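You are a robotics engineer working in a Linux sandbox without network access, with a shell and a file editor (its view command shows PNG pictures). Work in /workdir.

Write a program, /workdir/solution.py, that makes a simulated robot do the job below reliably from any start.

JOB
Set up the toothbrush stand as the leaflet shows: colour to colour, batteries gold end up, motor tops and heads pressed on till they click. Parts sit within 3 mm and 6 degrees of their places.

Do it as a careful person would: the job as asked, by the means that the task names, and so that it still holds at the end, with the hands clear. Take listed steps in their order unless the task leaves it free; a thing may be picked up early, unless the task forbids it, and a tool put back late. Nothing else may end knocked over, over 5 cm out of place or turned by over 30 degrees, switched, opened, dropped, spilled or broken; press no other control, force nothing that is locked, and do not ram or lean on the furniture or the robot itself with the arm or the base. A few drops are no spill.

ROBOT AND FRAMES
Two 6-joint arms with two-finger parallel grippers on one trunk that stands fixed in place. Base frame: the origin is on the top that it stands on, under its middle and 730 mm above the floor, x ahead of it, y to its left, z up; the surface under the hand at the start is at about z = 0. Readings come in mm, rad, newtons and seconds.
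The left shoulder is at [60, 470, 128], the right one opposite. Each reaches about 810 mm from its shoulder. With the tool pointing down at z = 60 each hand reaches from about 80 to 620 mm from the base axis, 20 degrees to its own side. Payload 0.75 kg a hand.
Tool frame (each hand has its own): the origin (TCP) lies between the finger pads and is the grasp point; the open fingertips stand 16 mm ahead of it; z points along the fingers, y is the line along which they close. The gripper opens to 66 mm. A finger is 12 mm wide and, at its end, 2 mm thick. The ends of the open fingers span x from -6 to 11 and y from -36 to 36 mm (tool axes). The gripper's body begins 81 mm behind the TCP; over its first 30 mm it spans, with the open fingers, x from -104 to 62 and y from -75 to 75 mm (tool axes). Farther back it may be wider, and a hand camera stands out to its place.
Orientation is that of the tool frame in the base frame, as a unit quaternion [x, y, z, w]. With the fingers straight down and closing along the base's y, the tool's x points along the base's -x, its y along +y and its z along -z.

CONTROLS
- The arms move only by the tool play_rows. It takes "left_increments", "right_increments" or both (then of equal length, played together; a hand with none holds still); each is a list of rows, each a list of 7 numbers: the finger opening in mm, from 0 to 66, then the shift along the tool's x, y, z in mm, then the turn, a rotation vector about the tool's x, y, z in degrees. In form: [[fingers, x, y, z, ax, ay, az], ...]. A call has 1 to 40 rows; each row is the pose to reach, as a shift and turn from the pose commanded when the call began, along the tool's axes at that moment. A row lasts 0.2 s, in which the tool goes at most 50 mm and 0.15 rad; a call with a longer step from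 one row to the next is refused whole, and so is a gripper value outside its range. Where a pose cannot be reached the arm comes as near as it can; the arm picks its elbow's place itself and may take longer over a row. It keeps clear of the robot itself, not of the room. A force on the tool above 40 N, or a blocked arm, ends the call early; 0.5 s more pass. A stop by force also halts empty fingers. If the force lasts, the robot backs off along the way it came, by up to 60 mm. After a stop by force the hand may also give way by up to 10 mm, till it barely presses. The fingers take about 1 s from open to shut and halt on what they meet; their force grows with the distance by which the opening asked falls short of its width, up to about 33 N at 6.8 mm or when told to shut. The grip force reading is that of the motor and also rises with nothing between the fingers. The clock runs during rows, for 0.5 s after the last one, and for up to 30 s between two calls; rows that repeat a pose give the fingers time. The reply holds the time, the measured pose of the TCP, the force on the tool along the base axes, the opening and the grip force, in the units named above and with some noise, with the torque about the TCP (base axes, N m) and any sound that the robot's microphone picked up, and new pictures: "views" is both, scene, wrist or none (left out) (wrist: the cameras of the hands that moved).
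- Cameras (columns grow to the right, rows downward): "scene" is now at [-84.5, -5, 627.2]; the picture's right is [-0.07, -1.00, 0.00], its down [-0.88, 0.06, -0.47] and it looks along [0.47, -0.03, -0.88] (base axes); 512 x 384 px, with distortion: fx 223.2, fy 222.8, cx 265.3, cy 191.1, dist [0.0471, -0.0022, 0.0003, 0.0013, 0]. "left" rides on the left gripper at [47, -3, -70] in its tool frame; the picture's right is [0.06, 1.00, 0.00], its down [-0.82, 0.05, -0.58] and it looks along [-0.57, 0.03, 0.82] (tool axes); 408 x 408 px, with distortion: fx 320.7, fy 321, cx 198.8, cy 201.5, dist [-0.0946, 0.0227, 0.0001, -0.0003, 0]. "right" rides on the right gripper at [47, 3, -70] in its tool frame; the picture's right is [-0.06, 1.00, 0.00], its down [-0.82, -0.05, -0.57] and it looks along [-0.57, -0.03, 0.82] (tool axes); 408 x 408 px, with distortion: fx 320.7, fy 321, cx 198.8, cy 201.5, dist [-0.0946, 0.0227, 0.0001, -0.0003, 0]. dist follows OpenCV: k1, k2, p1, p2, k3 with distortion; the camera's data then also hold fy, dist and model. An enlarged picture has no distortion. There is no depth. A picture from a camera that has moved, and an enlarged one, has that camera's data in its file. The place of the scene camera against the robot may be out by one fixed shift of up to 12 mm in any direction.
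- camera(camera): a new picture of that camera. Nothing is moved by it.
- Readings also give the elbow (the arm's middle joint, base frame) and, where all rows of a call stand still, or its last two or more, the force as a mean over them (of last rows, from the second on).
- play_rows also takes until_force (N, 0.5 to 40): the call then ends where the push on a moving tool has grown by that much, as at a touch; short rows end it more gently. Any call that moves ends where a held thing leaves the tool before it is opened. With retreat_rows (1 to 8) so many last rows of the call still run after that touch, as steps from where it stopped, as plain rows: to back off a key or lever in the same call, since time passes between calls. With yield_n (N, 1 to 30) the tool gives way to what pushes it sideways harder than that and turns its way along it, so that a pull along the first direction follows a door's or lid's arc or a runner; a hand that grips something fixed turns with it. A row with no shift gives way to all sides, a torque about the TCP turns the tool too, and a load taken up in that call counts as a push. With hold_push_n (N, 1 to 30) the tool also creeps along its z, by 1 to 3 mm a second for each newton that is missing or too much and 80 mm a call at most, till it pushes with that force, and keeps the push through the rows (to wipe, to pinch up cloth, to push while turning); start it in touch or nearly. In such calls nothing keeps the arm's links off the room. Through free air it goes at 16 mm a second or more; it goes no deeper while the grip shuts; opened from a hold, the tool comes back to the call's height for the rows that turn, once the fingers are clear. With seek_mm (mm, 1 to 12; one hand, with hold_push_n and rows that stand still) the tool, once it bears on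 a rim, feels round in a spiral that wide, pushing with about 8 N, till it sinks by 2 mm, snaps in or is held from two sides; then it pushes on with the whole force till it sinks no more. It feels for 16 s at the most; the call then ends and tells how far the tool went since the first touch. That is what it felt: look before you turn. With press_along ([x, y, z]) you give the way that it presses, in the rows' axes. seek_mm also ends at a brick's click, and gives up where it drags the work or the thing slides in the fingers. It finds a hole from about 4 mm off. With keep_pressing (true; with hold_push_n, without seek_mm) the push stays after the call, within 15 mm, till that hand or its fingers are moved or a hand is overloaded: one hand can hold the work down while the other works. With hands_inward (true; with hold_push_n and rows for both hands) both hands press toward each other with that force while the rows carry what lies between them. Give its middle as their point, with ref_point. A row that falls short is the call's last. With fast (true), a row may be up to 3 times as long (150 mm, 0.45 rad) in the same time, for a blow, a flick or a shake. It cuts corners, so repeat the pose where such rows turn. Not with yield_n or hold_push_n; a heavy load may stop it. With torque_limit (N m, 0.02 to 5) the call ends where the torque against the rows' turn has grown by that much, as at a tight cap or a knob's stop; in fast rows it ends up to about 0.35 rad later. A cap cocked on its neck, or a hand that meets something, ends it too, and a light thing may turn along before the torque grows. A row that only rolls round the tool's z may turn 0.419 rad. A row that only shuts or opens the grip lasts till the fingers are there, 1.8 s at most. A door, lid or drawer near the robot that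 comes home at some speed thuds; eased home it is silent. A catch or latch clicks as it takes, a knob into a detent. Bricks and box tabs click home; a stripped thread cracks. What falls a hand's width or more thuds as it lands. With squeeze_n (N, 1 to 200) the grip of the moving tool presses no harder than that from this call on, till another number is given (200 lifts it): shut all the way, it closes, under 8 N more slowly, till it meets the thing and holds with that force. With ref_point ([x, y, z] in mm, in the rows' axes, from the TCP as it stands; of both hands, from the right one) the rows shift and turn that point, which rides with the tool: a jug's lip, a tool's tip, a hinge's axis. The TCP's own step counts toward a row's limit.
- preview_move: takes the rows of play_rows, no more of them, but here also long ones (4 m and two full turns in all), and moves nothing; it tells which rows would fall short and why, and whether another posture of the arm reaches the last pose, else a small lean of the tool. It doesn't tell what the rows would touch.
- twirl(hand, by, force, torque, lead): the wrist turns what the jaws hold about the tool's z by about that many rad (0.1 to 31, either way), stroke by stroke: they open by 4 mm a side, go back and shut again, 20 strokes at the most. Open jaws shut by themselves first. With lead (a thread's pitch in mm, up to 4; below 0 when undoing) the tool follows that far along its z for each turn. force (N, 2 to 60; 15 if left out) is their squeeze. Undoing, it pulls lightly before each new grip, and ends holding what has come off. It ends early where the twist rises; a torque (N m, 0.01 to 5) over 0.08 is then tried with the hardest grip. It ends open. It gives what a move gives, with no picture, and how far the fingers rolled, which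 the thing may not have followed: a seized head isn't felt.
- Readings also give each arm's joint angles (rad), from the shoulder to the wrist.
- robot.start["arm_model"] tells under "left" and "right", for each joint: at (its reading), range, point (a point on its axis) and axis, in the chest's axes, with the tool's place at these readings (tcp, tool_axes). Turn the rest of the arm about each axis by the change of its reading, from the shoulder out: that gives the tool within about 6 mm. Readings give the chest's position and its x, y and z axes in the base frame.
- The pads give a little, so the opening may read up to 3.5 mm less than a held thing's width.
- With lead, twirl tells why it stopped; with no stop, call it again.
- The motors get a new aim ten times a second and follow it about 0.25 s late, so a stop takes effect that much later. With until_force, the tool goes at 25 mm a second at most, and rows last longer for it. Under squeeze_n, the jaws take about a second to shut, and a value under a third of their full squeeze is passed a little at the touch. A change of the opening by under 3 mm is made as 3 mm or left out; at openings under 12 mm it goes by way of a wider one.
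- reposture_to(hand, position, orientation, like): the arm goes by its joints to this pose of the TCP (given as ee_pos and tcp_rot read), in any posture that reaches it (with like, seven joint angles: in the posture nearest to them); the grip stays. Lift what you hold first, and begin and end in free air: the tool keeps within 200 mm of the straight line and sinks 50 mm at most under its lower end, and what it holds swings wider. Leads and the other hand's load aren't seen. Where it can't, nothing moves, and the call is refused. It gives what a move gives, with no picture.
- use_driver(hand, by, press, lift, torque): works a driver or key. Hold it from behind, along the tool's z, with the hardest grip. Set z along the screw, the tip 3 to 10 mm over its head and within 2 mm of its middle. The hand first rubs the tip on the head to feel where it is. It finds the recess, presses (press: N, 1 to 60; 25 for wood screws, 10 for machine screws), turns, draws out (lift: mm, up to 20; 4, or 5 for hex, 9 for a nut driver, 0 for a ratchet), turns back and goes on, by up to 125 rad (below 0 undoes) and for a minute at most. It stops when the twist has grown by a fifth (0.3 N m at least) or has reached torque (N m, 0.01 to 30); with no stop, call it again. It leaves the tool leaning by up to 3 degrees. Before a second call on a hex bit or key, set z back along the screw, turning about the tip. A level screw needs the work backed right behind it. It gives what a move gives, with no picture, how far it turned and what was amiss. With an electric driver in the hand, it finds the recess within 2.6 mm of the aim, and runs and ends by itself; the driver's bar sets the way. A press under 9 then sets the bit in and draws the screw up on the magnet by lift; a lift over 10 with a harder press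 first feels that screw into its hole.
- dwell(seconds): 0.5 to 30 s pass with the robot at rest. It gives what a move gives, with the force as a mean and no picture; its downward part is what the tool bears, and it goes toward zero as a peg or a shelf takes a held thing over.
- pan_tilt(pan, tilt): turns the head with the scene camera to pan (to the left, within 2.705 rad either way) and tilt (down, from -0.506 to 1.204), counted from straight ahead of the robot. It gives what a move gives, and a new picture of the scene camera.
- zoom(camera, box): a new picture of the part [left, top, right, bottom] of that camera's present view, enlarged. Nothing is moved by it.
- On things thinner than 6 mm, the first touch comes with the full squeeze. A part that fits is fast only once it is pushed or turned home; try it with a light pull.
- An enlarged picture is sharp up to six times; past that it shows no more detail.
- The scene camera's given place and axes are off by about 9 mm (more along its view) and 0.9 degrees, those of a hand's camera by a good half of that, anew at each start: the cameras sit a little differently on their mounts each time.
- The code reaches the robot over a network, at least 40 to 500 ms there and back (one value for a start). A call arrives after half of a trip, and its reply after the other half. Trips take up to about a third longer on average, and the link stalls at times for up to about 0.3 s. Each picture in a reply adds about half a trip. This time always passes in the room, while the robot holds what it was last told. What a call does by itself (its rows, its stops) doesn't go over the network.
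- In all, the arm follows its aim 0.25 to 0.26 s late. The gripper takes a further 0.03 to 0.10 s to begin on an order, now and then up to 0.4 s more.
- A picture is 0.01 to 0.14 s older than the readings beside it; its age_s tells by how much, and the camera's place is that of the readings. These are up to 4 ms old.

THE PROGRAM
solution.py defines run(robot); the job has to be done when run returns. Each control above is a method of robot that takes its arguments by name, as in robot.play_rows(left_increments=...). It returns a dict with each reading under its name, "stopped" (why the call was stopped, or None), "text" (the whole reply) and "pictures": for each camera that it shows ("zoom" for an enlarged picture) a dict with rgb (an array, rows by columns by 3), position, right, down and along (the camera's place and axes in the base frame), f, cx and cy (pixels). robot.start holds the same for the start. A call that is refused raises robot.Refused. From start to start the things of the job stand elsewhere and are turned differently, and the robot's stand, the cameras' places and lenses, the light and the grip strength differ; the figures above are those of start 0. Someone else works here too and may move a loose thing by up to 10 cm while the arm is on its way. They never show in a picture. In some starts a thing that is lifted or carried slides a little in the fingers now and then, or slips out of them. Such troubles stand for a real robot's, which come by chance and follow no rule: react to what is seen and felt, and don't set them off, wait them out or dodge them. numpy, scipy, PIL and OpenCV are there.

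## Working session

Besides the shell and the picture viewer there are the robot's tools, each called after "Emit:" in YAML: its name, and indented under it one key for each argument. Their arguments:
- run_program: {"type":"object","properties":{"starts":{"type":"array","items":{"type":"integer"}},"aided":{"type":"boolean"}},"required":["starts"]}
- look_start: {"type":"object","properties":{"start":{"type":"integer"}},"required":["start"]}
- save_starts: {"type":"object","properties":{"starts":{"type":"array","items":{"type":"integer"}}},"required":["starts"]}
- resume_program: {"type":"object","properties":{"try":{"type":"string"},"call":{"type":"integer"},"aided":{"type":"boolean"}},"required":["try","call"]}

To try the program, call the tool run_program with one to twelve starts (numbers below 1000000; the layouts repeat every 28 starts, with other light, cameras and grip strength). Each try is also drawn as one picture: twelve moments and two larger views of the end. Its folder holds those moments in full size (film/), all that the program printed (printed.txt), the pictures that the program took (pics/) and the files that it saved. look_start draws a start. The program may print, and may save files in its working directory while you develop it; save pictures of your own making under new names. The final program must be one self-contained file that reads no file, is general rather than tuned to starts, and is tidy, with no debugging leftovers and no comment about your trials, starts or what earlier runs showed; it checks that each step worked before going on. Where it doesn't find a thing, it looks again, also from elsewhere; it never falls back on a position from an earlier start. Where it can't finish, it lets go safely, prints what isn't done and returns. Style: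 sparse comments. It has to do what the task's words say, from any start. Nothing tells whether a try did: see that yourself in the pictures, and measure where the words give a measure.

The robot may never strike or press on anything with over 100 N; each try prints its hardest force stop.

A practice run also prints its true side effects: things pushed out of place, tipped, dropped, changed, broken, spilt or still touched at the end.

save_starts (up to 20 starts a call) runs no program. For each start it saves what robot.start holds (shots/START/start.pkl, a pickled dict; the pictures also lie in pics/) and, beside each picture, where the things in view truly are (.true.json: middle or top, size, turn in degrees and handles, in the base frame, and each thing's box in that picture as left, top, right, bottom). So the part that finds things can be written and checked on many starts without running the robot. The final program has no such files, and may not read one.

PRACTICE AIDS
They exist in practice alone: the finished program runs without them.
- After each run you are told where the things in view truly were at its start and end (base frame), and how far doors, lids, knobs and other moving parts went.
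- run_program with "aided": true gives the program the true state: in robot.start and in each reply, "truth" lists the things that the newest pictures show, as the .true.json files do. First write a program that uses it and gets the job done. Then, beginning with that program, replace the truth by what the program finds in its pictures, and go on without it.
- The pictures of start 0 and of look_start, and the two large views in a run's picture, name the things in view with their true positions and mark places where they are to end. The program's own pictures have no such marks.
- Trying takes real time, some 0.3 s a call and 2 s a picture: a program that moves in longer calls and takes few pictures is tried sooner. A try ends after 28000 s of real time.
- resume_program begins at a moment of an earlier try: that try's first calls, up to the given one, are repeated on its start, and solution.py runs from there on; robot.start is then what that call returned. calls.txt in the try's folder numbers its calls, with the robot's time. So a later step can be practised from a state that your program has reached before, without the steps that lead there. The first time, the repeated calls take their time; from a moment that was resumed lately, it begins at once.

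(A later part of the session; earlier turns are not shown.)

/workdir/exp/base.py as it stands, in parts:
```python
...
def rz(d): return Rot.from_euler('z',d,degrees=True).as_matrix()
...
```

View /tmp/a.png

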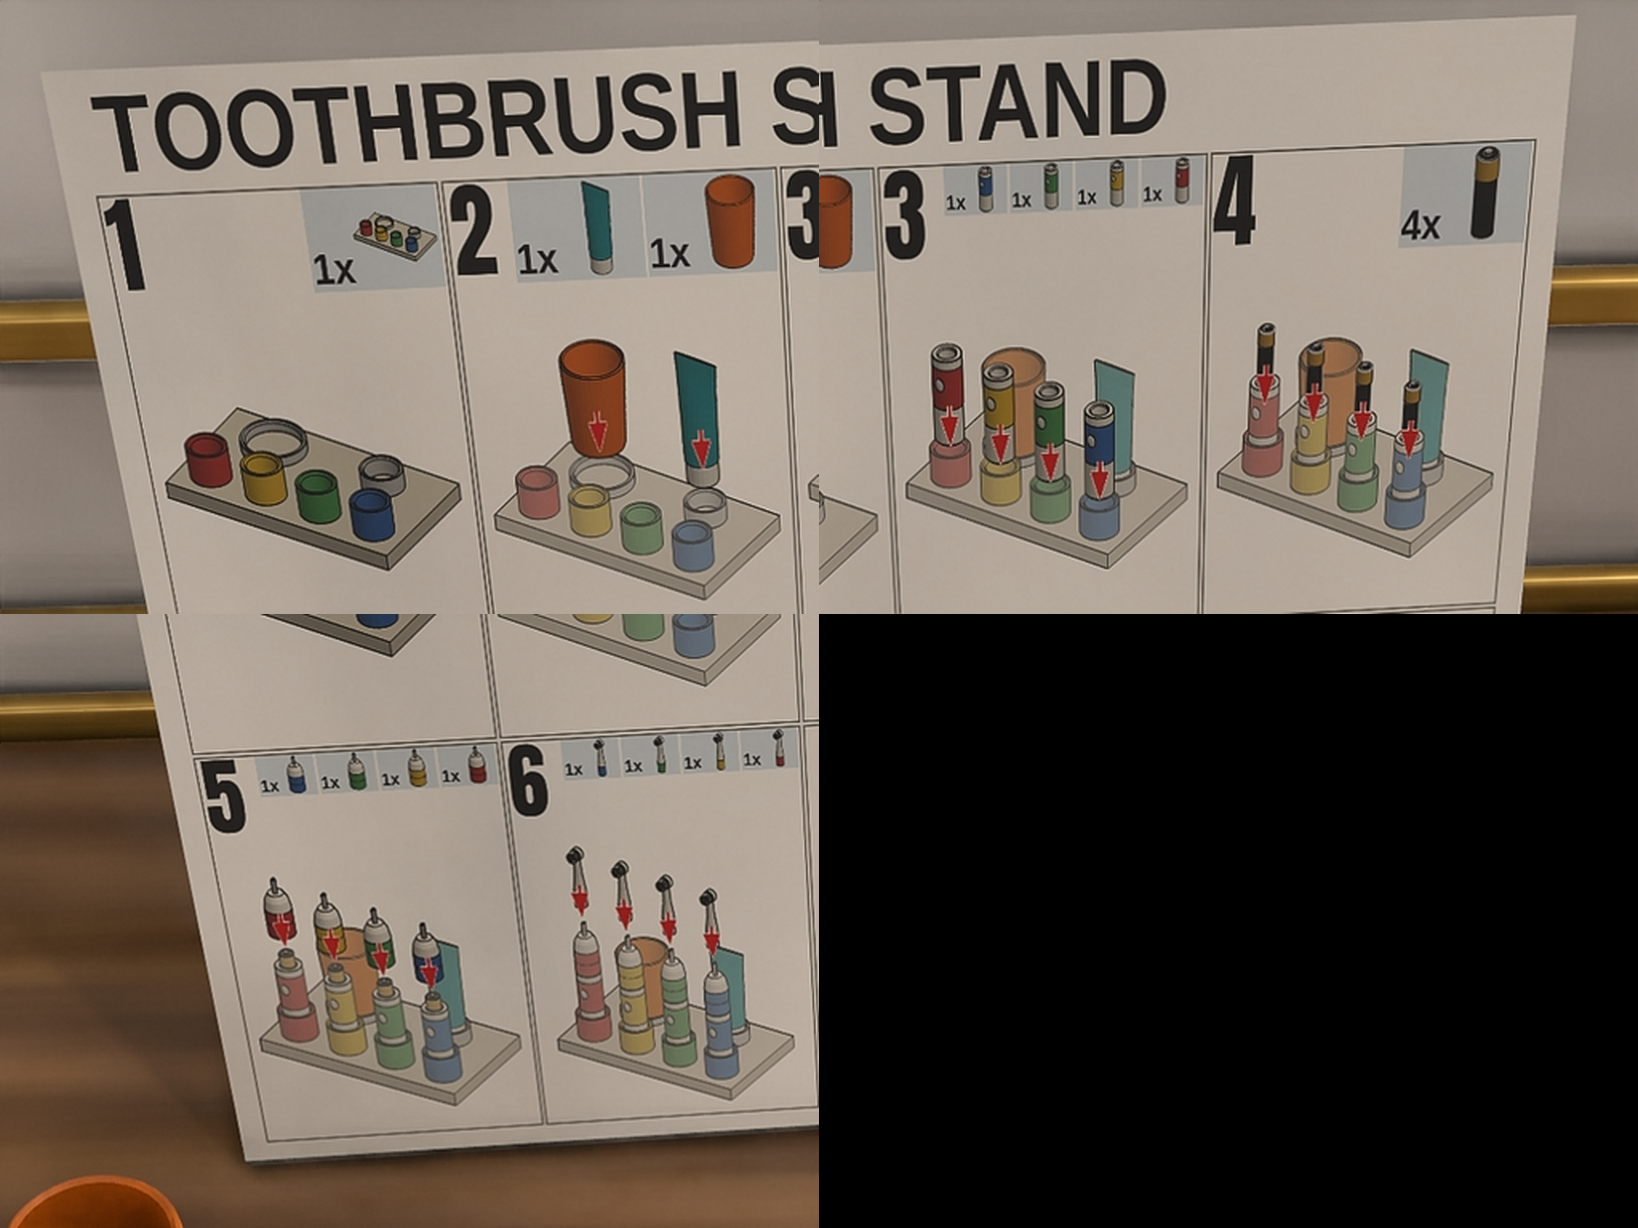

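View /tmp/b.png

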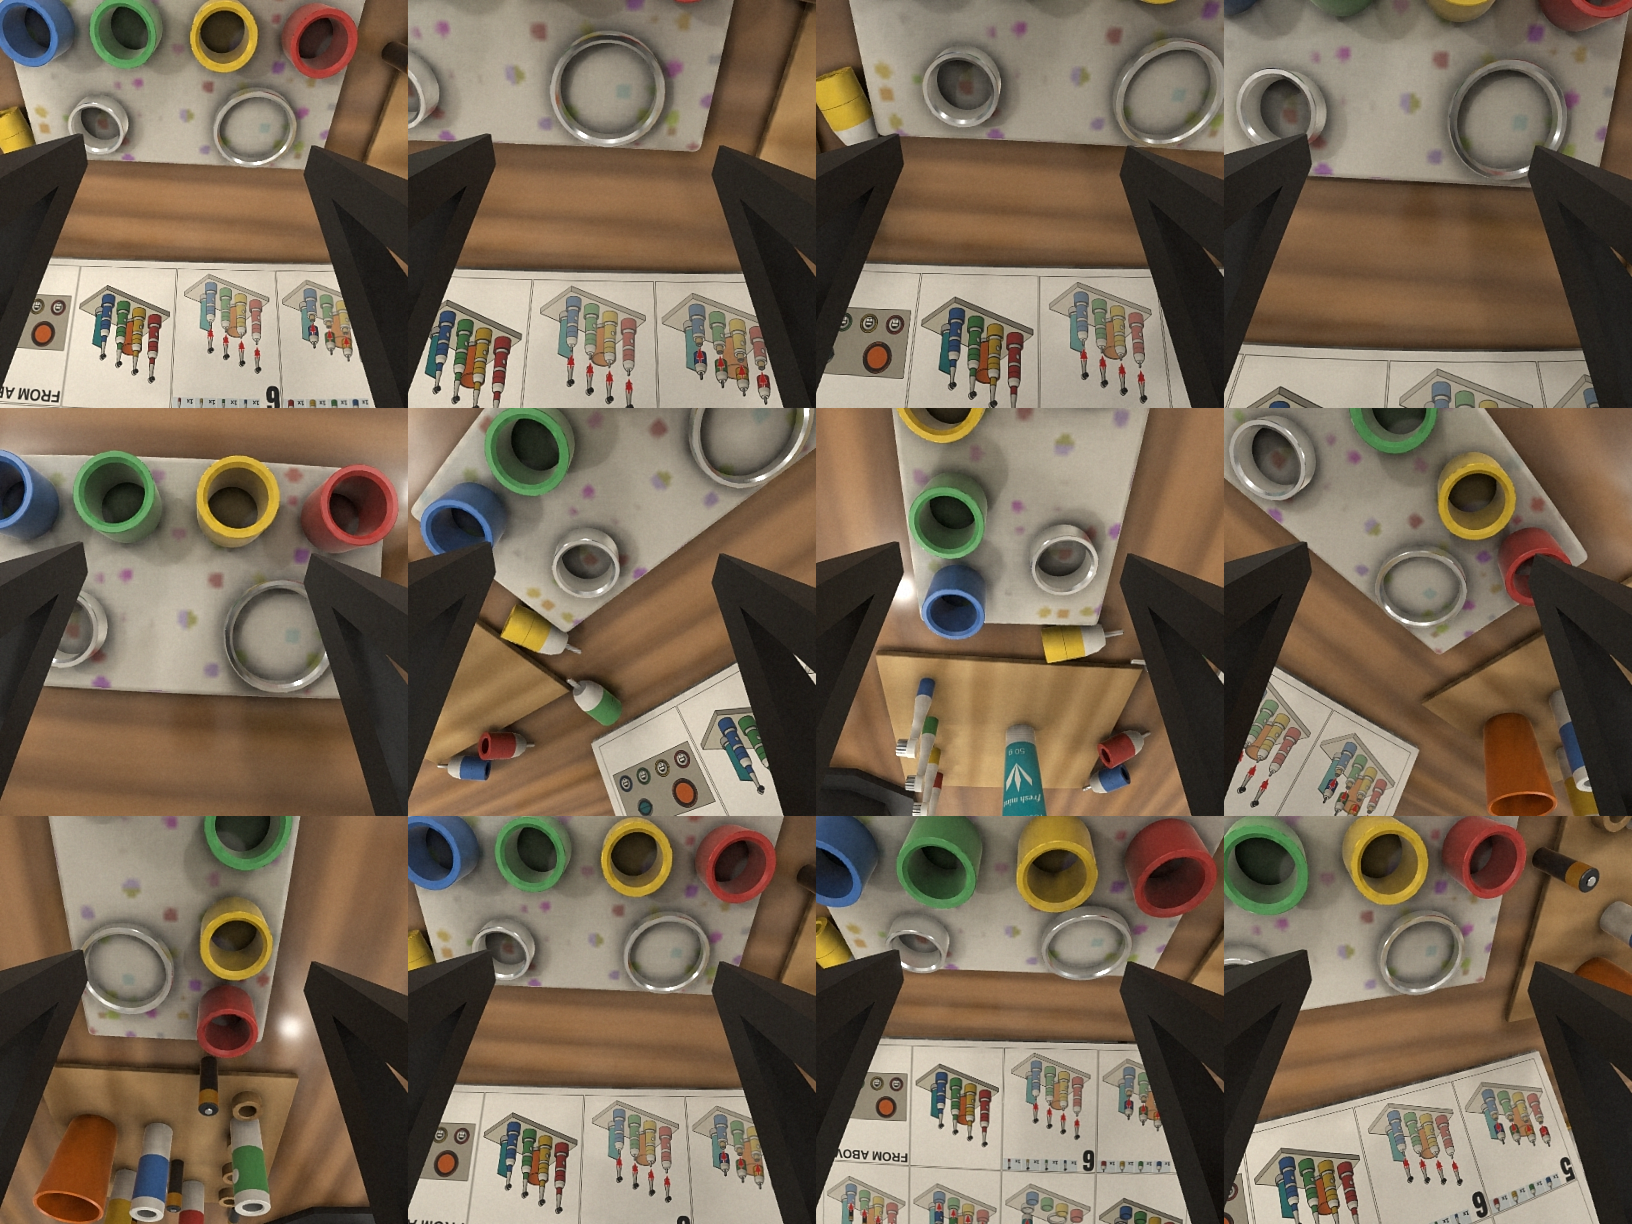

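```bash
cd /workdir; cat > exp/kin.py <<'EOF'
def rotv(v):
    return Rot.from_rotvec(v).as_matrix()
J6=[0,1,3,4,5,6]
class Kin:
    def __init__(s,start,h):
        m=start['arm_model'][h]; C=np.array(start['chest position']); A=np.array(start['chest axes']).T
        s.at=np.array(m['at'])[J6]; s.rng=np.array(m['range'])[J6]
        s.pt=np.array(m['point'])[J6]@A.T+C; s.ax=np.array(m['axis'])[J6]@A.T
        s.ax/=np.linalg.norm(s.ax,axis=1)[:,None]
        s.tcp=A@np.array(m['tcp'])+C; s.R=Rot.from_matrix(A@np.array(m['tool_axes']).T).as_matrix()
    def fk(s,q,jac=False):
        R=np.eye(3); t=np.zeros(3); P=[];A=[]
        for i in range(6):
            a=R@s.ax[i]; p=R@s.pt[i]+t; P.append(p);A.append(a)
            D=rotv(a*(q[i]-s.at[i])); R=D@R; t=D@(t-p)+p
        x=R@s.tcp+t
        if jac:
            P=np.array(P);A=np.array(A)
            return x,R@s.R,np.vstack([np.cross(A,x-P).T,A.T]),P
        return x,R@s.R
    def ik(s,p,R,q):
        q=np.array(q,float)
        for i in range(30):
            x,Q,J,_=s.fk(q,True)
            e=np.r_[p-x,Rot.from_matrix(R@Q.T).as_rotvec()]
            d=np.linalg.lstsq(J,e,rcond=None)[0]; d*=min(1,0.4/max(1e-9,abs(d).max())); q+=d
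            if abs(d).max()<1e-6: break
        return q
EOF
cat > /tmp/an.py <<'EOF'
exec(open('exp/base.py').read());exec(open('exp/kin.py').read())
L=pickle.load(open('runs/005_start0/log.pkl','rb'))
st=L[0][2]
for h in('left','right'):
    K=Kin(st,h); prev=K.at
    for n,k,r in L[1:]:
        if n=='play_rows' and h+'_increments' in k:
            q=np.array(r[h+'_joint angles'])[J6]
            x,R=K.fk(q)
            qm=K.ik(np.array(r[h+'_ee_pos']),Rot.from_quat(r[h+'_tcp_rot']).as_matrix(),q)
            qc=K.ik(*k['cmd'][h],q)
            print(h[0],'fkerr',x-r[h+'_ee_pos'],'dq',np.degrees(qc-prev).round(0),'err',np.degrees(q-qc),len(k[h+'_increments']))
            prev=qc
print(L[22][2]['text'][-900:]); print(L[22][2].keys())
EOF
python3 /tmp/an.py
```

```text
l fkerr [-0.46  0.28  0.04] dq [-40. -39.  30.  -1.   9. -40.] err [-0.62 -0.17  0.1   0.86 -0.41 -0.21] 8
l fkerr [-0.43 -0.32  0.04] dq [ 62.  42. -35.   1.  -8.  62.] err [ 0.09 -0.65  0.99 -0.21 -0.04 -0.13] 10
l fkerr [-0.3  -0.04 -0.9 ] dq [  4.  21. -22.   0.   0.   4.] err [-0.04 -0.19  0.7  -0.56  0.01 -0.2 ] 5
l fkerr [-0.18 -0.01 -0.53] dq [ -6.  -4.  14.  -0. -10.  -6.] err [ 0.06  1.09 -0.15 -0.55  0.09  0.54] 4
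l fkerr [ 0.17 -0.08  0.04] dq [  4.  21. -37.   0.  16.   4.] err [-0.12  0.75 -0.99 -0.55  0.7  -0.46] 4
l fkerr [-0.24  0.08  0.23] dq [-10.   3.   0.  17.   8.  -7.] err [ 0.04  0.73 -1.61 -0.59  0.96  0.43] 5
l fkerr [0.73 0.3  0.01] dq [-1.  4. -4. 13.  8.  3.] err [ 0.21  1.22 -2.67 -0.26  1.07  0.46] 5
l fkerr [-0.    0.26 -0.34] dq [ 12. -14.  14. -30. -19. -40.] err [-0.08  1.83 -1.05 -0.42  0.52  0.12] 11
l fkerr [-0.39  0.19  0.74] dq [  1.  -1.   2.  -0.  -1. -44.] err [-0.14  1.73 -1.   -0.67  0.58  0.43] 9
l fkerr [-0.32  0.21 -0.66] dq [ -0.  -9.  16.   0.  -7. 135.] err [ 0.13  1.44 -0.57 -0.56  0.21 -0.17] 22
l fkerr [-0.16 -0.08 -0.23] dq [ 0.  0. -0. -0. -0. 45.] err [ 0.12  1.32 -0.52 -0.53  0.12 -0.2 ] 9
l fkerr [ 0.18  0.38 -0.06] dq [ -0.  -0.  -6.   0.   6. -90.] err [ 0.14  1.19  0.36 -0.61 -0.22  0.43] 15
l fkerr [0.33 0.14 0.23] dq [ 11.  -6.  18. -20. -16.  15.] err [ 0.01  1.48 -0.7  -0.43  0.38 -0.24] 5
l fkerr [0.22 0.02 0.26] dq [ -8.  33. -57.  10.  52. -16.] err [ 1.1  -0.72  0.   -2.32 -3.37  0.46] 7
l fkerr [ 0.43  0.62 -0.03] dq [ -8. -41.  72.  24. -76. -10.] err [ 0.89 -1.46  4.45 -0.39 -6.31 -1.06] 10
l fkerr [ 0.65  0.26 -0.  ] dq [  4.  15. -33. -14.  40.  11.] err [ 0.94 -5.11  8.9  -1.82 -7.72  0.43] 6
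l fkerr [-0.15 -0.01  0.  ] dq [ -4. -21.  22.  -0.  -0.  -4.] err [ 1.46 -3.97  7.4  -1.53 -7.61  1.13] 3
l fkerr [ 0.01 -0.03  0.06] dq [-63. -43.  36.  -0.   7. -63.] err [-6.84 -3.31  7.84  4.53 -7.3  -6.94] 10
r fkerr [ 0.45 -0.06 -0.16] dq [-52. -51.  47.  -1.   4. -52.] err [-0.76 -0.08  0.19  0.8  -0.48 -0.36] 10
r fkerr [-0.04  0.44 -0.98] dq [ 62.  42. -35.   1.  -8.  63.] err [-0.19 -0.74  1.14  0.07 -0.33 -0.68] 10
r fkerr [ 0.16  0.2  -0.82] dq [  4.  21. -22.   0.   0.   4.] err [-0.42 -0.33  0.43 -0.05  0.08 -0.74] 5
r fkerr [ 0.61 -0.29 -0.3 ] dq [ -2.  17. -23.  -0.   6.  -2.] err [ 0.18  0.31 -0.73 -0.04  0.71  0.03] 4
r fkerr [0.13 0.58 0.  ] dq [ -4. -21.  37.  -0. -16.  -4.] err [ 0.19  1.18 -0.59 -0.04  0.28  0.51] 4
r fkerr [ 0.04  0.22 -0.58] dq [ -6.  24. -37.  17.  24.  -3.] err [ 0.23 -0.25  0.36 -0.31 -0.26 -0.14] 5
r fkerr [ 0.77 -0.16 -0.67] dq [-1.  4. -3. 13.  7.  3.] err [ 0.22  0.38 -1.43 -0.19  0.44 -0.01] 5
r fkerr [-0.   -0.01 -0.23] dq [ 13. -14.  14. -30. -19. -40.] err [-0.13  1.4  -0.5  -0.19  0.06  0.54] 11
r fkerr [ 0.24  0.12 -1.16] dq [  1.  -1.   2.  -0.  -1. -44.] err [-0.25  1.67 -0.85 -0.39  0.37  0.8 ] 9
r fkerr [ 0.28  0.15 -0.09] dq [ -0.  -9.  15.   0.  -7. 135.] err [ 0.04  1.06 -0.14 -0.33 -0.18 -0.3 ] 22
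r fkerr [ 0.13 -0.1  -0.21] dq [ 0. -0.  0. -0. -0. 45.] err [ 0.04  0.85  0.17 -0.19  0.14 -0.44] 9
r fkerr [0.4  0.19 0.49] dq [  0.  -0.  -6.   0.   6. -90.] err [ 0.03  0.81  0.72 -0.33 -0.38  0.69] 15
r fkerr [-0.49  0.16 -0.18] dq [ 11.  -6.  18. -20. -16.  15.] err [ 0.13  0.85  0.12 -0.43 -0.16  0.02] 5
r fkerr [-0.27  0.36  0.17] dq [-15.  -9.  15.  34. -24. -26.] err [ 0.32  0.85 -0.27 -0.38  0.18  0.5 ] 7
r fkerr [0.08 0.51 0.25] dq [  8.  44. -78. -25.  78.  10.] err [-0.77 -2.06  1.9   1.74 -4.5   0.86] 10
r fkerr [ 0.04  0.22 -0.1 ] dq [ -3. -29.  44.  10. -38.   2.] err [-0.54 -3.54  7.54  1.44 -7.48 -0.8 ] 6
r fkerr [-0.01 -0.35 -0.52] dq [ -4. -21.  22.  -0.  -0.  -4.] err [-1.34 -3.67  7.67  1.96 -8.01 -1.49] 3
r fkerr [ 0.27 -0.08 -0.23] dq [-63. -43.  36.  -0.   7. -63.] err [-8.8  -0.54  8.56  5.67 -7.35 -8.66] 10
t: 24.9
left_ee_pos: [322.2, 0.2, 100.3]
left_tcp_rot: [-0.003, 0.986, 0.004, -0.169]
left_contact_force: [-10.2, 13.1, -2.2]
left_mean force: [-7.53, 10.74, -0.99]
left_moment: [-0.03, -0.11, 0.17]
left_gripper_width: 66.0
left_grasp_force: 0.2
left_joint angles: [0.962, 0.93, 0.0, 0.543, 0.286, 1.864, 1.021]
left_elbow: [218.0, 244.0, 259.0]
right_ee_pos: [249.0, -470.0, 258.2]
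right_tcp_rot: [-0.003, 1.0, 0.0, -0.005]
right_contact_force: [2.1, 1.2, 1.2]
right_mean force: [1.98, 1.07, 1.21]
right_moment: [-0.06, -0.04, -0.12]
right_gripper_width: 66.0
right_grasp_force: 0.2
right_joint angles: [-0.002, -0.55, 0.0, 1.976, 0.0, 1.726, -0.009]
right_elbow: [-46.2, -469.9, 414.9]
left joints allow a turn about the tool's z of: [4.014, -1.92]
chest position: [0.1, -0.0, 127.8]
chest axes: [[1.0, 0.0, 0.0], [0.0, 1.0, 0.0], [0.0, 0.0, 1.0]]
head pan, tilt: [-0.066, 1.086]
dict_keys(['stopped', 'text', 't', 'left_ee_pos', 'left_tcp_rot', 'left_contact_force', 'left_mean force', 'left_moment', 'left_gripper_width', 'left_grasp_force', 'left_joint angles', 'left_elbow', 'right_ee_pos', 'right_tcp_rot', 'right_contact_force', 'right_mean force', 'right_moment', 'right_gripper_width', 'right_grasp_force', 'right_joint angles', 'right_elbow', "left joints allow a turn about the tool's z of", 'chest position', 'chest axes', 'head pan, tilt', 'truth', 'pictures'])
```

```bash
cd /workdir; python3 - <<'EOF'
import json,pickle
import numpy as np
from collections import defaultdict
allp=defaultdict(list)
for s in list(range(20)):
    T={}
    for c in ('scene','left','right'):
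        for t in json.load(open(f'shots/{s}/pics/000_{c}.true.json'))['things']:
            T[(t['name'],tuple(t['centre']))]=t
    g=[t for (n,c),t in T.items() if n=='green brush head']
    o=[f"{n.split()[0][0]}{n.split()[-1][:3]} {int(c[0])},{int(c[1])},{int(c[2])} t{t['tilt']}" for (n,c),t in T.items() if (t['tilt']>2 and 'motor' not in n) or ('motor' in n and abs(t['tilt']-90)>2)]
    print(s,len(T),[(t['centre'][:2],t['yaw']) for t in g],'; '.join(o))
    for (n,c),t in T.items(): allp[n.split()[-1]].append(c[:2])
for n,v in allp.items(): print(n,np.min(v,0),np.max(v,0))
EOF
```

```text
0 16 [([204.0, -254.0], -93.0)] bbat 202,382,7 t90; rtop 404,-286,13 t113
1 16 [([263.0, -153.0], -90.0)] bbat 474,339,7 t90; obea 478,245,42 t46; ytop 371,-61,18 t79
2 16 [([254.0, -202.0], -94.0)] yhan 273,444,13 t90; ghan 429,114,13 t90
3 16 [([259.0, -242.0], -91.0)] ghan 321,95,28 t69
4 16 [([205.0, -93.0], -93.0)] yhan 387,553,13 t90
5 16 [([213.0, -253.0], -90.0)] ghan 274,97,27 t77
6 16 [([232.0, -144.0], -95.0)] yhan 326,498,13 t90
7 16 [([213.0, -253.0], -90.0)] ghan 444,314,13 t90
8 16 [([213.0, -153.0], -90.0)] obea 439,308,26 t86
9 16 [([253.0, -49.0], -89.0)] bbat 292,586,7 t90; ghan 504,493,13 t90
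10 16 [([204.0, -257.0], -95.0)] rhan 234,405,13 t90; ghan 316,96,27 t65
11 16 [([263.0, -153.0], -90.0)] bbat 252,195,7 t90
12 16 [([213.0, -103.0], -90.0)] ttub 442,-25,37 t63
13 16 [([263.0, -53.0], -90.0)] ttub 505,-75,11 t95
14 16 [([213.0, -253.0], -90.0)] bbat 274,379,7 t90
15 16 [([263.0, -153.0], -90.0)] yhan 312,494,13 t90; bbat 265,480,7 t90; ghan 422,174,13 t90
16 16 [([263.0, -303.0], -90.0)] bbat 252,334,7 t90; ghan 372,46,27 t66; bbat 472,249,7 t90; obea 401,321,42 t13
17 16 [([263.0, -203.0], -90.0)] 
18 16 [([213.0, -253.0], -90.0)] obea 428,158,43 t41
19 16 [([263.0, -203.0], -90.0)] yhan 369,434,13 t90; ghan 246,125,13 t90; gtop 347,-109,16 t83
handle [186.  46.] [504. 553.]
battery [198. 120.] [474. 586.]
beaker [253. 158.] [478. 461.]
tube [ 162. -363.] [505. -25.]
top [ 133. -416.] [511.  93.]
head [ 194. -411.] [263. -49.]
```

```bash
cd /workdir; cat > exp/vis0.py <<'EOF'
import cv2
from scipy.optimize import least_squares
class View:
    def __init__(s,pic):
        s.R=Rot.from_matrix(np.array([pic['right'],pic['down'],pic['along']],float).T).as_matrix()
        s.p=np.array(pic['position'],float); s.f=pic['f']; s.fy=pic.get('fy',s.f); s.c=np.array([pic['cx'],pic['cy']])
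        s.k=np.array(pic.get('dist',[0]*5),float); s.rgb=pic['rgb']; s.im=pic['rgb'].astype(np.float32)
    def px(s,X,R=None,p=None):
        C=(X-(s.p if p is None else p))@(s.R if R is None else R)
        x=C[...,0]/C[...,2]; y=C[...,1]/C[...,2]; r=x*x+y*y; k=s.k
        g=1+r*(k[0]+r*(k[1]+r*k[4]))
        return np.stack([s.f*(x*g+2*k[2]*x*y+k[3]*(r+2*x*x)),s.fy*(y*g+k[2]*(r+2*y*y)+2*k[3]*x*y)],-1)+s.c
    def ray(s,uv):
        n=cv2.undistortPoints(np.array(uv,float).reshape(-1,1,2),np.array([[s.f,0,s.c[0]],[0,s.fy,s.c[1]],[0,0,1]]),s.k).reshape(-1,2)
        return np.c_[n,np.ones(len(n))]@s.R.T
    def hit(s,uv,z):
        d=s.ray(uv); return s.p+d*((z-s.p[2])/d[:,2:3])
    def edges(s,uv,n,L):
        o=np.arange(-L-1,L+1.01,0.25); t=n[:,::-1]*[1,-1]
        P=uv[:,None]+o[None,:,None]*n[:,None]
        I=sum(cv2.remap(s.im,(P+a*t[:,None]).astype(np.float32),None,cv2.INTER_CUBIC) for a in(-1,0,1))/3
        D=np.linalg.norm(I[:,8:]-I[:,:-8],axis=2); o=o[4:-4]
        i=np.clip(np.argmax(D*np.exp(-0.5*(o/L)**2),1),1,len(o)-2); a=np.arange(len(uv))
        for _ in range(3): i=np.clip(i+(D[a,i+1]>D[a,i]).astype(int)-(D[a,i-1]>D[a,i]),1,len(o)-2)
        den=D[a,i-1]-2*D[a,i]+D[a,i+1]
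        d=o[i]+0.25*np.clip(0.5*(D[a,i-1]-D[a,i+1])/np.minimum(den,-1e-6),-1,1)
        h,w=s.im.shape[:2]
        ok=(uv.min(1)>L+2)&(uv[:,0]<w-L-3)&(uv[:,1]<h-L-3)&(den<0)
        return d,D[a,i]*ok
def load(run):
    return pickle.load(open(f'{run}/log.pkl','rb'))
EOF
cat > /tmp/an.py <<'EOF'
exec(open('exp/base.py').read());exec(open('exp/kin.py').read());exec(open('exp/vis0.py').read())
L=load('runs/005_start0')
Z=[View(r['pictures']['zoom']) for n,k,r in L if n=='zoom']
for i,v in enumerate(Z): print(i,v.f)
M=np.vstack([np.hstack([Z[5].rgb,Z[6].rgb,Z[7].rgb]),np.hstack([Z[10].rgb,Z[11].rgb,Z[12].rgb])])
cv2.imwrite('/tmp/a.png',M[...,::-1])
EOF
python3 /tmp/an.py
```

```text
0 1363.8
1 1362.6
2 1351.9
3 1352.3
4 1510.7
5 1506.5
6 1506.5
7 1506.5
8 1510.7
9 1510.7
10 1502.3
11 1502.3
12 1502.3
13 1510.7
```

View /tmp/a.png

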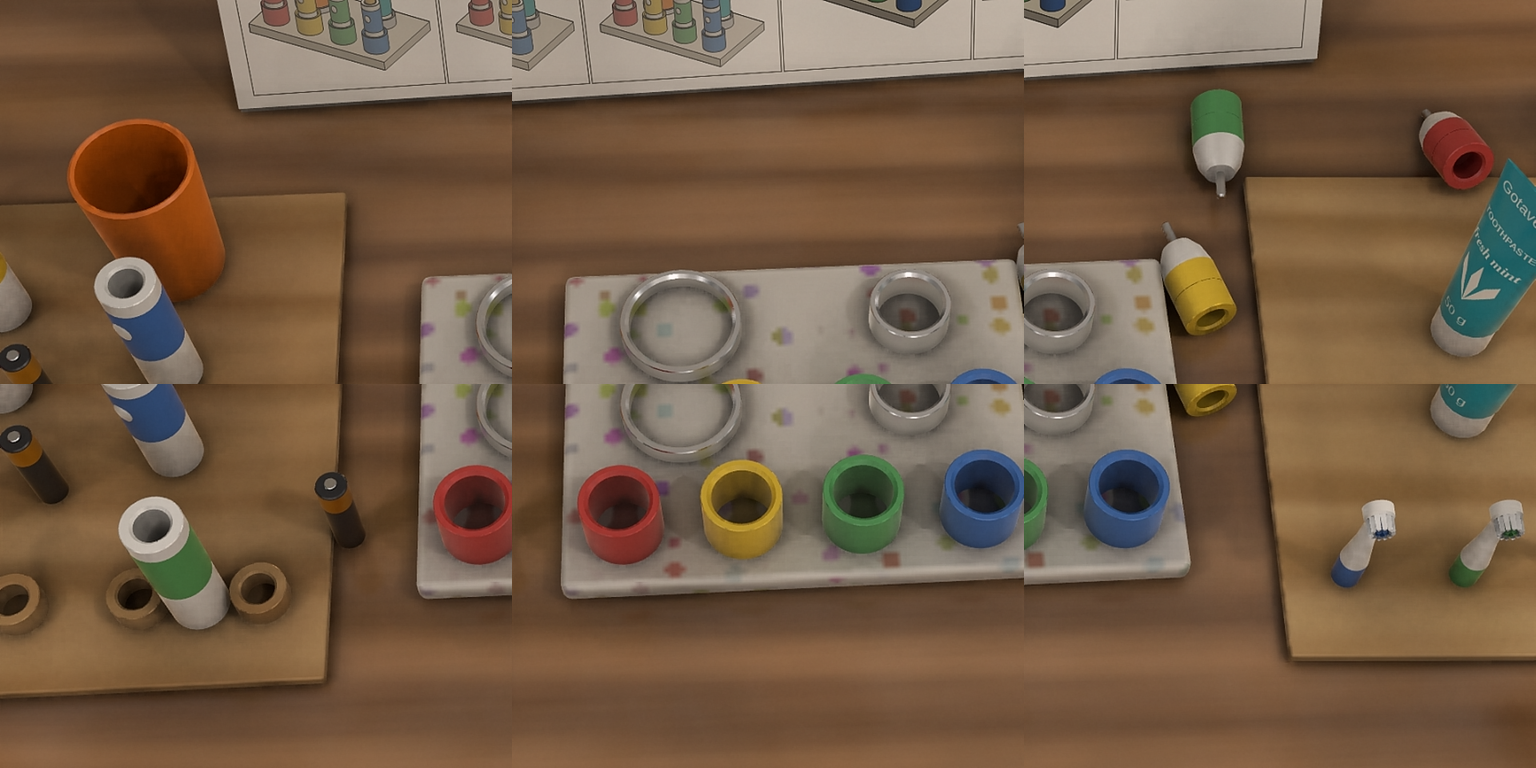

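```bash
cd /workdir; cat > /tmp/an.py <<'EOF'
exec(open('exp/base.py').read());exec(open('exp/kin.py').read());exec(open('exp/vis0.py').read())
L=load('runs/005_start0')
Z=[View(r['pictures']['zoom']) for n,k,r in L if n=='zoom']
print(Z[11].hit([(108,118),(230,113),(352,108),(472,102),(66,118),(150,118)],40))
print(Z[11].hit([(51,200)],12),Z[12].hit([(164,178)],12),Z[6].hit([(53,277),(503,259)],12))
print(Z[6].hit([(169,320),(109,320)],20),Z[6].hit([(397,304),(357,304)],26))
print('trayL',Z[5].hit([(345,194)],8),Z[10].hit([(325,295)],8))
print('trayR',Z[7].hit([(222,177)],8),Z[12].hit([(266,273)],8))
print('leaf',Z[5].hit([(239,108)],0),Z[7].hit([(293,60)],0))
print('holders',Z[10].hit([(260,204),(135,208)],22))
print('batt',Z[10].hit([(331,102)],50), Z[10].hit([(152,140)],86), Z[10].hit([(127,-104)],86),Z[5].hit([(127,280)],86))
EOF
python3 /tmp/an.py
```

```text
[[ 242.69   61.52   40.  ]
 [ 241.68    7.15   40.  ]
 [ 240.66  -47.42   40.  ]
 [ 240.2  -101.35   40.  ]
 [ 243.92   80.2    40.  ]
 [ 241.47   42.84   40.  ]]
[[217.47  90.69  12.  ]] [[ 214.26 -128.51   12.  ]] [[ 340.92   91.1    12.  ]
 [ 337.08 -130.61   12.  ]]
[[307.06  34.36  20.  ]
 [308.94  62.9   20.  ]] [[305.09 -74.26  26.  ]
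 [306.34 -55.31  26.  ]]
trayL [[396.98 131.26   8.  ]] [[175.44 132.1    8.  ]]
trayR [[ 387.21 -182.63    8.  ]] [[ 166.27 -168.24    8.  ]]
leaf [[464.08 191.54   0.  ]] [[ 469.61 -235.7     0.  ]]
holders [[215.21 159.76  22.  ]
 [216.88 215.17  22.  ]]
batt [[249.36 124.03  50.  ]] [[215.46 188.07  86.  ]] [[340.36 211.02  86.  ]] [[296.3  206.22  86.  ]]
```

```bash
cd /workdir; cat > exp/ba1.py <<'EOF'
exec(open('exp/base.py').read());exec(open('exp/kin.py').read());exec(open('exp/vis0.py').read())
L=load('runs/005_start0')
Z=[View(r['pictures']['zoom']) for n,k,r in L if n=='zoom']
W=[]
for n,k,r in L:
    if n=='play_rows' and r.get('pictures'):
        for h,p in r['pictures'].items():
            v=View(p); v.h=h; v.q=np.array(r[h+'_joint angles'])[J6]; v.tp=np.array(r[h+'_ee_pos']); v.tR=Rot.from_quat(r[h+'_tcp_rot']).as_matrix(); v.cmd=k['cmd'][h]; W.append(v)
names='sx sz ro ri bx by bz bro bri tx ty tz tro tri px py pz'.split()
g0=np.array([-36,40,18.3,14,30,54,20,28.5,25,30,-54,26,18.5,15,61,110,12.])
th=np.linspace(0,2*np.pi,36,endpoint=False)
def model(g):
    sx,sz,ro,ri,bx,by,bz,bro,bri,tx,ty,tz,tro,tri,px,py,pz=g
    X=[];T=[];K=[]
    def circ(x,y,z,r,k):
        X.append(np.c_[x+r*np.cos(th),y+r*np.sin(th),z+0*th]);T.append(np.c_[-np.sin(th),np.cos(th),0*th]);K.extend([k]*len(th))
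    for y in (81,27,-27,-81): circ(sx,y,sz,ro,1);circ(sx,y,sz,ri,2)
    circ(bx,by,bz,bro,1);circ(bx,by,bz,bri,2);circ(tx,ty,tz,tro,1);circ(tx,ty,tz,tri,2)
    for s in(-1,1):
        u=np.linspace(-.9,.9,40)
        X.append(np.c_[s*px+0*u,u*py,pz+0*u]);T.append(np.tile([0,1.,0],(40,1)));K.extend([3]*40)
        X.append(np.c_[u*px,s*py+0*u,pz+0*u]);T.append(np.tile([-1.,0,0],(40,1)));K.extend([3]*40)
    T=np.vstack(T);X=np.vstack(X);K=np.array(K)
    N=np.c_[T[:,1],-T[:,0],0*T[:,0]]
    N[K==2]*=-1
    N[K==3]*=np.sign((N*X).sum(1))[K==3,None]
    return X,T,N,K
S=rz(-0.9); So=np.array([277.,-19.,0])
from scipy import ndimage
def blobs(v):
    hsv=cv2.cvtColor(v.rgb,cv2.COLOR_RGB2HSV).astype(int);H,Sa,V=hsv[...,0],hsv[...,1],hsv[...,2]
    return [((H<5)|(H>172))&(Sa>120),(H>19)&(H<30)&(Sa>170),(H>45)&(H<80)&(Sa>80),(H>98)&(H<118)&(Sa>90)]
def coarse(v):
    B=blobs(v);acc=0
    for b,y in zip(B,(81,27,-27,-81)):
        P=np.vstack([np.c_[-36+18*np.cos(th),y+18*np.sin(th),z+0*th] for z in(12,40)])@S.T+So
        m=np.zeros((508,508),np.float32); cv2.fillConvexPoly(m,cv2.convexHull((v.px(P)+50).astype(np.int32)),1)
        acc=acc+cv2.matchTemplate(m,b.astype(np.float32)-0.3,cv2.TM_CCORR)
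    j,i=np.unravel_index(acc.argmax(),acc.shape); d=np.array([50-i,50-j])
    v.R=v.R@rotv(np.array([d[1],-d[0],0])/v.f/1.2); return d
V=[v for i,v in enumerate(W) if i%14 not in(1,2,3) and i not in (15,16,17)]
for v in V:
    v.R0=v.R.copy();v.p0=v.p.copy();coarse(v)
V+= [Z[6],Z[11]]
for v in V[-2:]: v.R0=v.R.copy();v.p0=v.p.copy()
g=g0.copy()
for it,Lr in enumerate([8,8,6,6,4,4,3,3,2,2,2,2]):
    X,T,N,K=model(g); X=X@S.T+So;T=T@S.T;N=N@S.T
    M=[]
    for v in V:
        uv=v.px(X);t=v.px(X+T)-uv;t/=np.linalg.norm(t,axis=1)[:,None];n=t[:,::-1]*[1,-1]
        d,w=v.edges(uv,n,Lr)
        facing=((v.p-X)*N).sum(1)/np.linalg.norm(v.p-X,axis=1)
        ok=(w>12)&((facing<0.0)|(K==2)&(facing>0.1))
        if v.im.shape[0]==408:
            dark=ndimage.binary_dilation(ndimage.binary_opening(v.im.max(2)<60,iterations=6),iterations=6)
            ii=np.clip(uv.round().astype(int),0,407); ok&=~dark[ii[:,1],ii[:,0]]
        M.append((np.where(ok)[0],(uv+d[:,None]*n)[ok],n[ok]))
    def res(x):
        gg=g+x[:len(g)];X=model(gg)[0]@S.T+So;out=[(gg-g0)/(0.01 if it<3 else 5)]
        for i,(v,(idx,u,n)) in enumerate(zip(V,M)):
            a=x[len(g)+6*i:][:6]
            R=rotv(a[:3]/100)@v.R;p=v.p+a[3:]
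            out.append(((v.px(X[idx],R,p)-u)*n).sum(1)/0.5)
            out.append(np.r_[Rot.from_matrix(R@v.R0.T).as_rotvec()/0.05,(p-v.p0)/(10 if it>2 else 3)])
        return np.concatenate(out)
    from scipy.sparse import lil_matrix
    nx=len(g)+6*len(V);r0=res(np.zeros(nx));sp=lil_matrix((len(r0),nx));sp[:,:len(g)]=1;o=len(g)
    for i,m in enumerate(M): sp[o:o+len(m[0])+6,len(g)+6*i:len(g)+6*i+6]=1;o+=len(m[0])+6
    from scipy.optimize._numdiff import approx_derivative
    J=approx_derivative(res,np.zeros(nx),method='2-point',abs_step=1e-4,sparsity=sp).toarray()
    x=np.zeros(nx)
    for _ in range(10):
        r=r0+J@x;w=1/(1+(r/max(1,Lr/2))**2);w[:len(g)]=1;H=J.T@(J*w[:,None]);x=-np.linalg.solve(H,J.T@(w*r0))
    g=g+x[:len(g)]
    for i,v in enumerate(V):
        a=x[len(g)+6*i:][:6];v.R=rotv(a[:3]/100)@v.R;v.p=v.p+a[3:]
print(dict(zip(names,g.round(2).tolist())),np.median(abs(r))*.5)
C=np.linalg.inv(H);sd=np.sqrt(np.diag(C))
for i,v in enumerate(V):
    e=Rot.from_matrix(v.R@v.R0.T).as_rotvec(degrees=True)
    if hasattr(v,'h'):
        D=v.R@v.R0.T; tp=D@(v.tp-v.p0)+v.p
        print(v.h[0],np.degrees(v.q).round(),'rot',e,'toolrot',v.tR.T@e,'dTCP',tp-v.tp,'sd',(sd[len(g)+6*i:][:6]*[.57,.57,.57,1,1,1]).max().round(2))
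    else: print(e,v.p-v.p0)
ims=[]
X=model(g)[0]@S.T+So
for v in V[:12]:
    im=v.rgb.copy()
    for u in v.px(X): 
        if 0<u[0]<407 and 0<u[1]<407: im[int(round(u[1])),int(round(u[0]))]=(255,0,255)
    ims.append(im)
cv2.imwrite('/tmp/a.png',np.vstack([np.hstack(ims[i*4:i*4+4]) for i in range(3)])[...,::-1])
pickle.dump(V,open('/tmp/V.pkl','wb'))
EOF
time python3 exp/ba1.py
```

```text
{'sx': -34.06, 'sz': 41.15, 'ro': 18.16, 'ri': 13.18, 'bx': 28.15, 'by': 54.05, 'bz': 21.18, 'bro': 28.59, 'bri': 24.46, 'tx': 28.18, 'ty': -54.2, 'tz': 29.92, 'tro': 18.58, 'tri': 16.59, 'px': 62.35, 'py': 109.93, 'pz': 11.58} 0.1724597968534347
l [67. 32. 56. -1. 92. 67.] rot [-2.03 -2.08 -2.16] toolrot [ 2.04 -2.11  2.12] dTCP [-0.47 -4.54 -1.02] sd 1.61
l [ 54.  58.  27.  30. 114.  62.] rot [-1.8  -2.39 -0.83] toolrot [ 1.   -2.41  1.69] dTCP [-2.79 -5.22 -5.64] sd 1.6
l [66. 45. 42. -0. 95. 21.] rot [-2.45 -1.88 -2.1 ] toolrot [ 0.38 -3.1   2.07] dTCP [-1.01 -6.37 -0.78] sd 1.61
l [ 67.  43.  45.  -1.  94. -22.] rot [-2.45 -1.27 -2.15] toolrot [-1.3  -2.47  2.11] dTCP [-1.26 -7.18 -0.51] sd 1.61
l [ 67.  34.  61.  -1.  87. 112.] rot [-1.72 -2.   -2.36] toolrot [ 2.66 -0.25  2.32] dTCP [-1.55 -4.2  -1.17] sd 1.61
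l [ 67.  34.  61.  -1.  86. 157.] rot [-1.62 -1.36 -2.22] toolrot [1.42 1.62 2.19] dTCP [-2.02 -4.27 -0.63] sd 1.61
l [67. 34. 56. -1. 92. 67.] rot [-2.02 -2.05 -2.17] toolrot [ 2.03 -2.09  2.11] dTCP [-0.27 -4.88 -0.95] sd 1.6
l [ 78.  28.  73. -21.  77.  82.] rot [-2.09 -1.15 -3.06] toolrot [ 3.   -1.23  2.14] dTCP [-1.99 -5.8   1.68] sd 1.61
l [ 71.  58.  17. -12. 124.  66.] rot [-2.24 -1.59 -2.45] toolrot [ 2.37 -2.36  1.54] dTCP [-1.08 -5.26 -1.29] sd 1.61
l [63. 16. 94. 14. 46. 55.] rot [-1.66 -2.43 -1.72] toolrot [ 1.72 -1.42  2.58] dTCP [-0.97 -4.27  1.32] sd 1.62
l [68. 27. 65. -2. 84. 67.] rot [-2.02 -2.05 -2.22] toolrot [ 2.12 -1.96  2.21] dTCP [-0.37 -4.84 -0.41] sd 1.61
r [67. 32. 56.  0. 92. 66.] rot [-1.43 -2.17  0.42] toolrot [ 1.44 -2.16 -0.41] dTCP [ 0.04 -3.78  1.7 ] sd 1.6
r [ 54.  57.  28.  30. 114.  61.] rot [-1.3  -2.02  0.48] toolrot [ 1.37 -2.    0.34] dTCP [ 1.68 -4.69 -1.62] sd 1.6
r [66. 44. 43. -0. 94. 22.] rot [-1.16 -2.17  0.38] toolrot [ 2.35 -0.75 -0.34] dTCP [ 4.88 -3.49  1.53] sd 1.61
r [ 67.  43.  45.  -0.  93. -22.] rot [-1.08 -2.    0.46] toolrot [ 2.03  1.04 -0.41] dTCP [7.97 0.54 1.79] sd 1.61
r [ 67.  34.  61.  -0.  86. 112.] rot [-1.63 -1.99  0.75] toolrot [-0.24 -2.57 -0.73] dTCP [-4.01 -0.66  1.14] sd 1.61
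r [ 67.  33.  61.  -0.  86. 156.] rot [-1.45 -1.72  0.71] toolrot [-1.72 -1.46 -0.67] dTCP [-4.7   4.02  1.17] sd 1.61
r [67. 33. 56. -0. 92. 68.] rot [-1.43 -2.14  0.49] toolrot [ 1.41 -2.17 -0.44] dTCP [-0.01 -3.43  1.69] sd 1.61
r [ 78.  27.  74. -21.  76.  82.] rot [-1.38 -2.18  0.61] toolrot [ 1.11 -2.19 -1.02] dTCP [-1.49 -1.44  2.78] sd 1.61
r [63. 18. 89. 14. 52. 56.] rot [-1.59 -2.29  0.95] toolrot [ 1.59 -1.7  -1.8 ] dTCP [-1.53 -5.17 -2.89] sd 1.61
r [ 69.  59.  13.  -9. 126.  66.] rot [-1.2  -1.77 -0.06] toolrot [ 1.18 -1.66  0.67] dTCP [-2.1  -2.25  3.84] sd 1.61
r [66. 29. 63.  1. 85. 66.] rot [-1.46 -2.25  0.55] toolrot [ 1.47 -2.21 -0.69] dTCP [-0.01 -3.84  0.79] sd 1.61
[-0.75  0.55 -0.48] [ 9.61 11.42 -1.7 ]
[-0.38  1.37 -0.29] [19.22  6.49  1.4 ]
real	0m7.566s
user	0m9.203s
sys	0m0.329s
```

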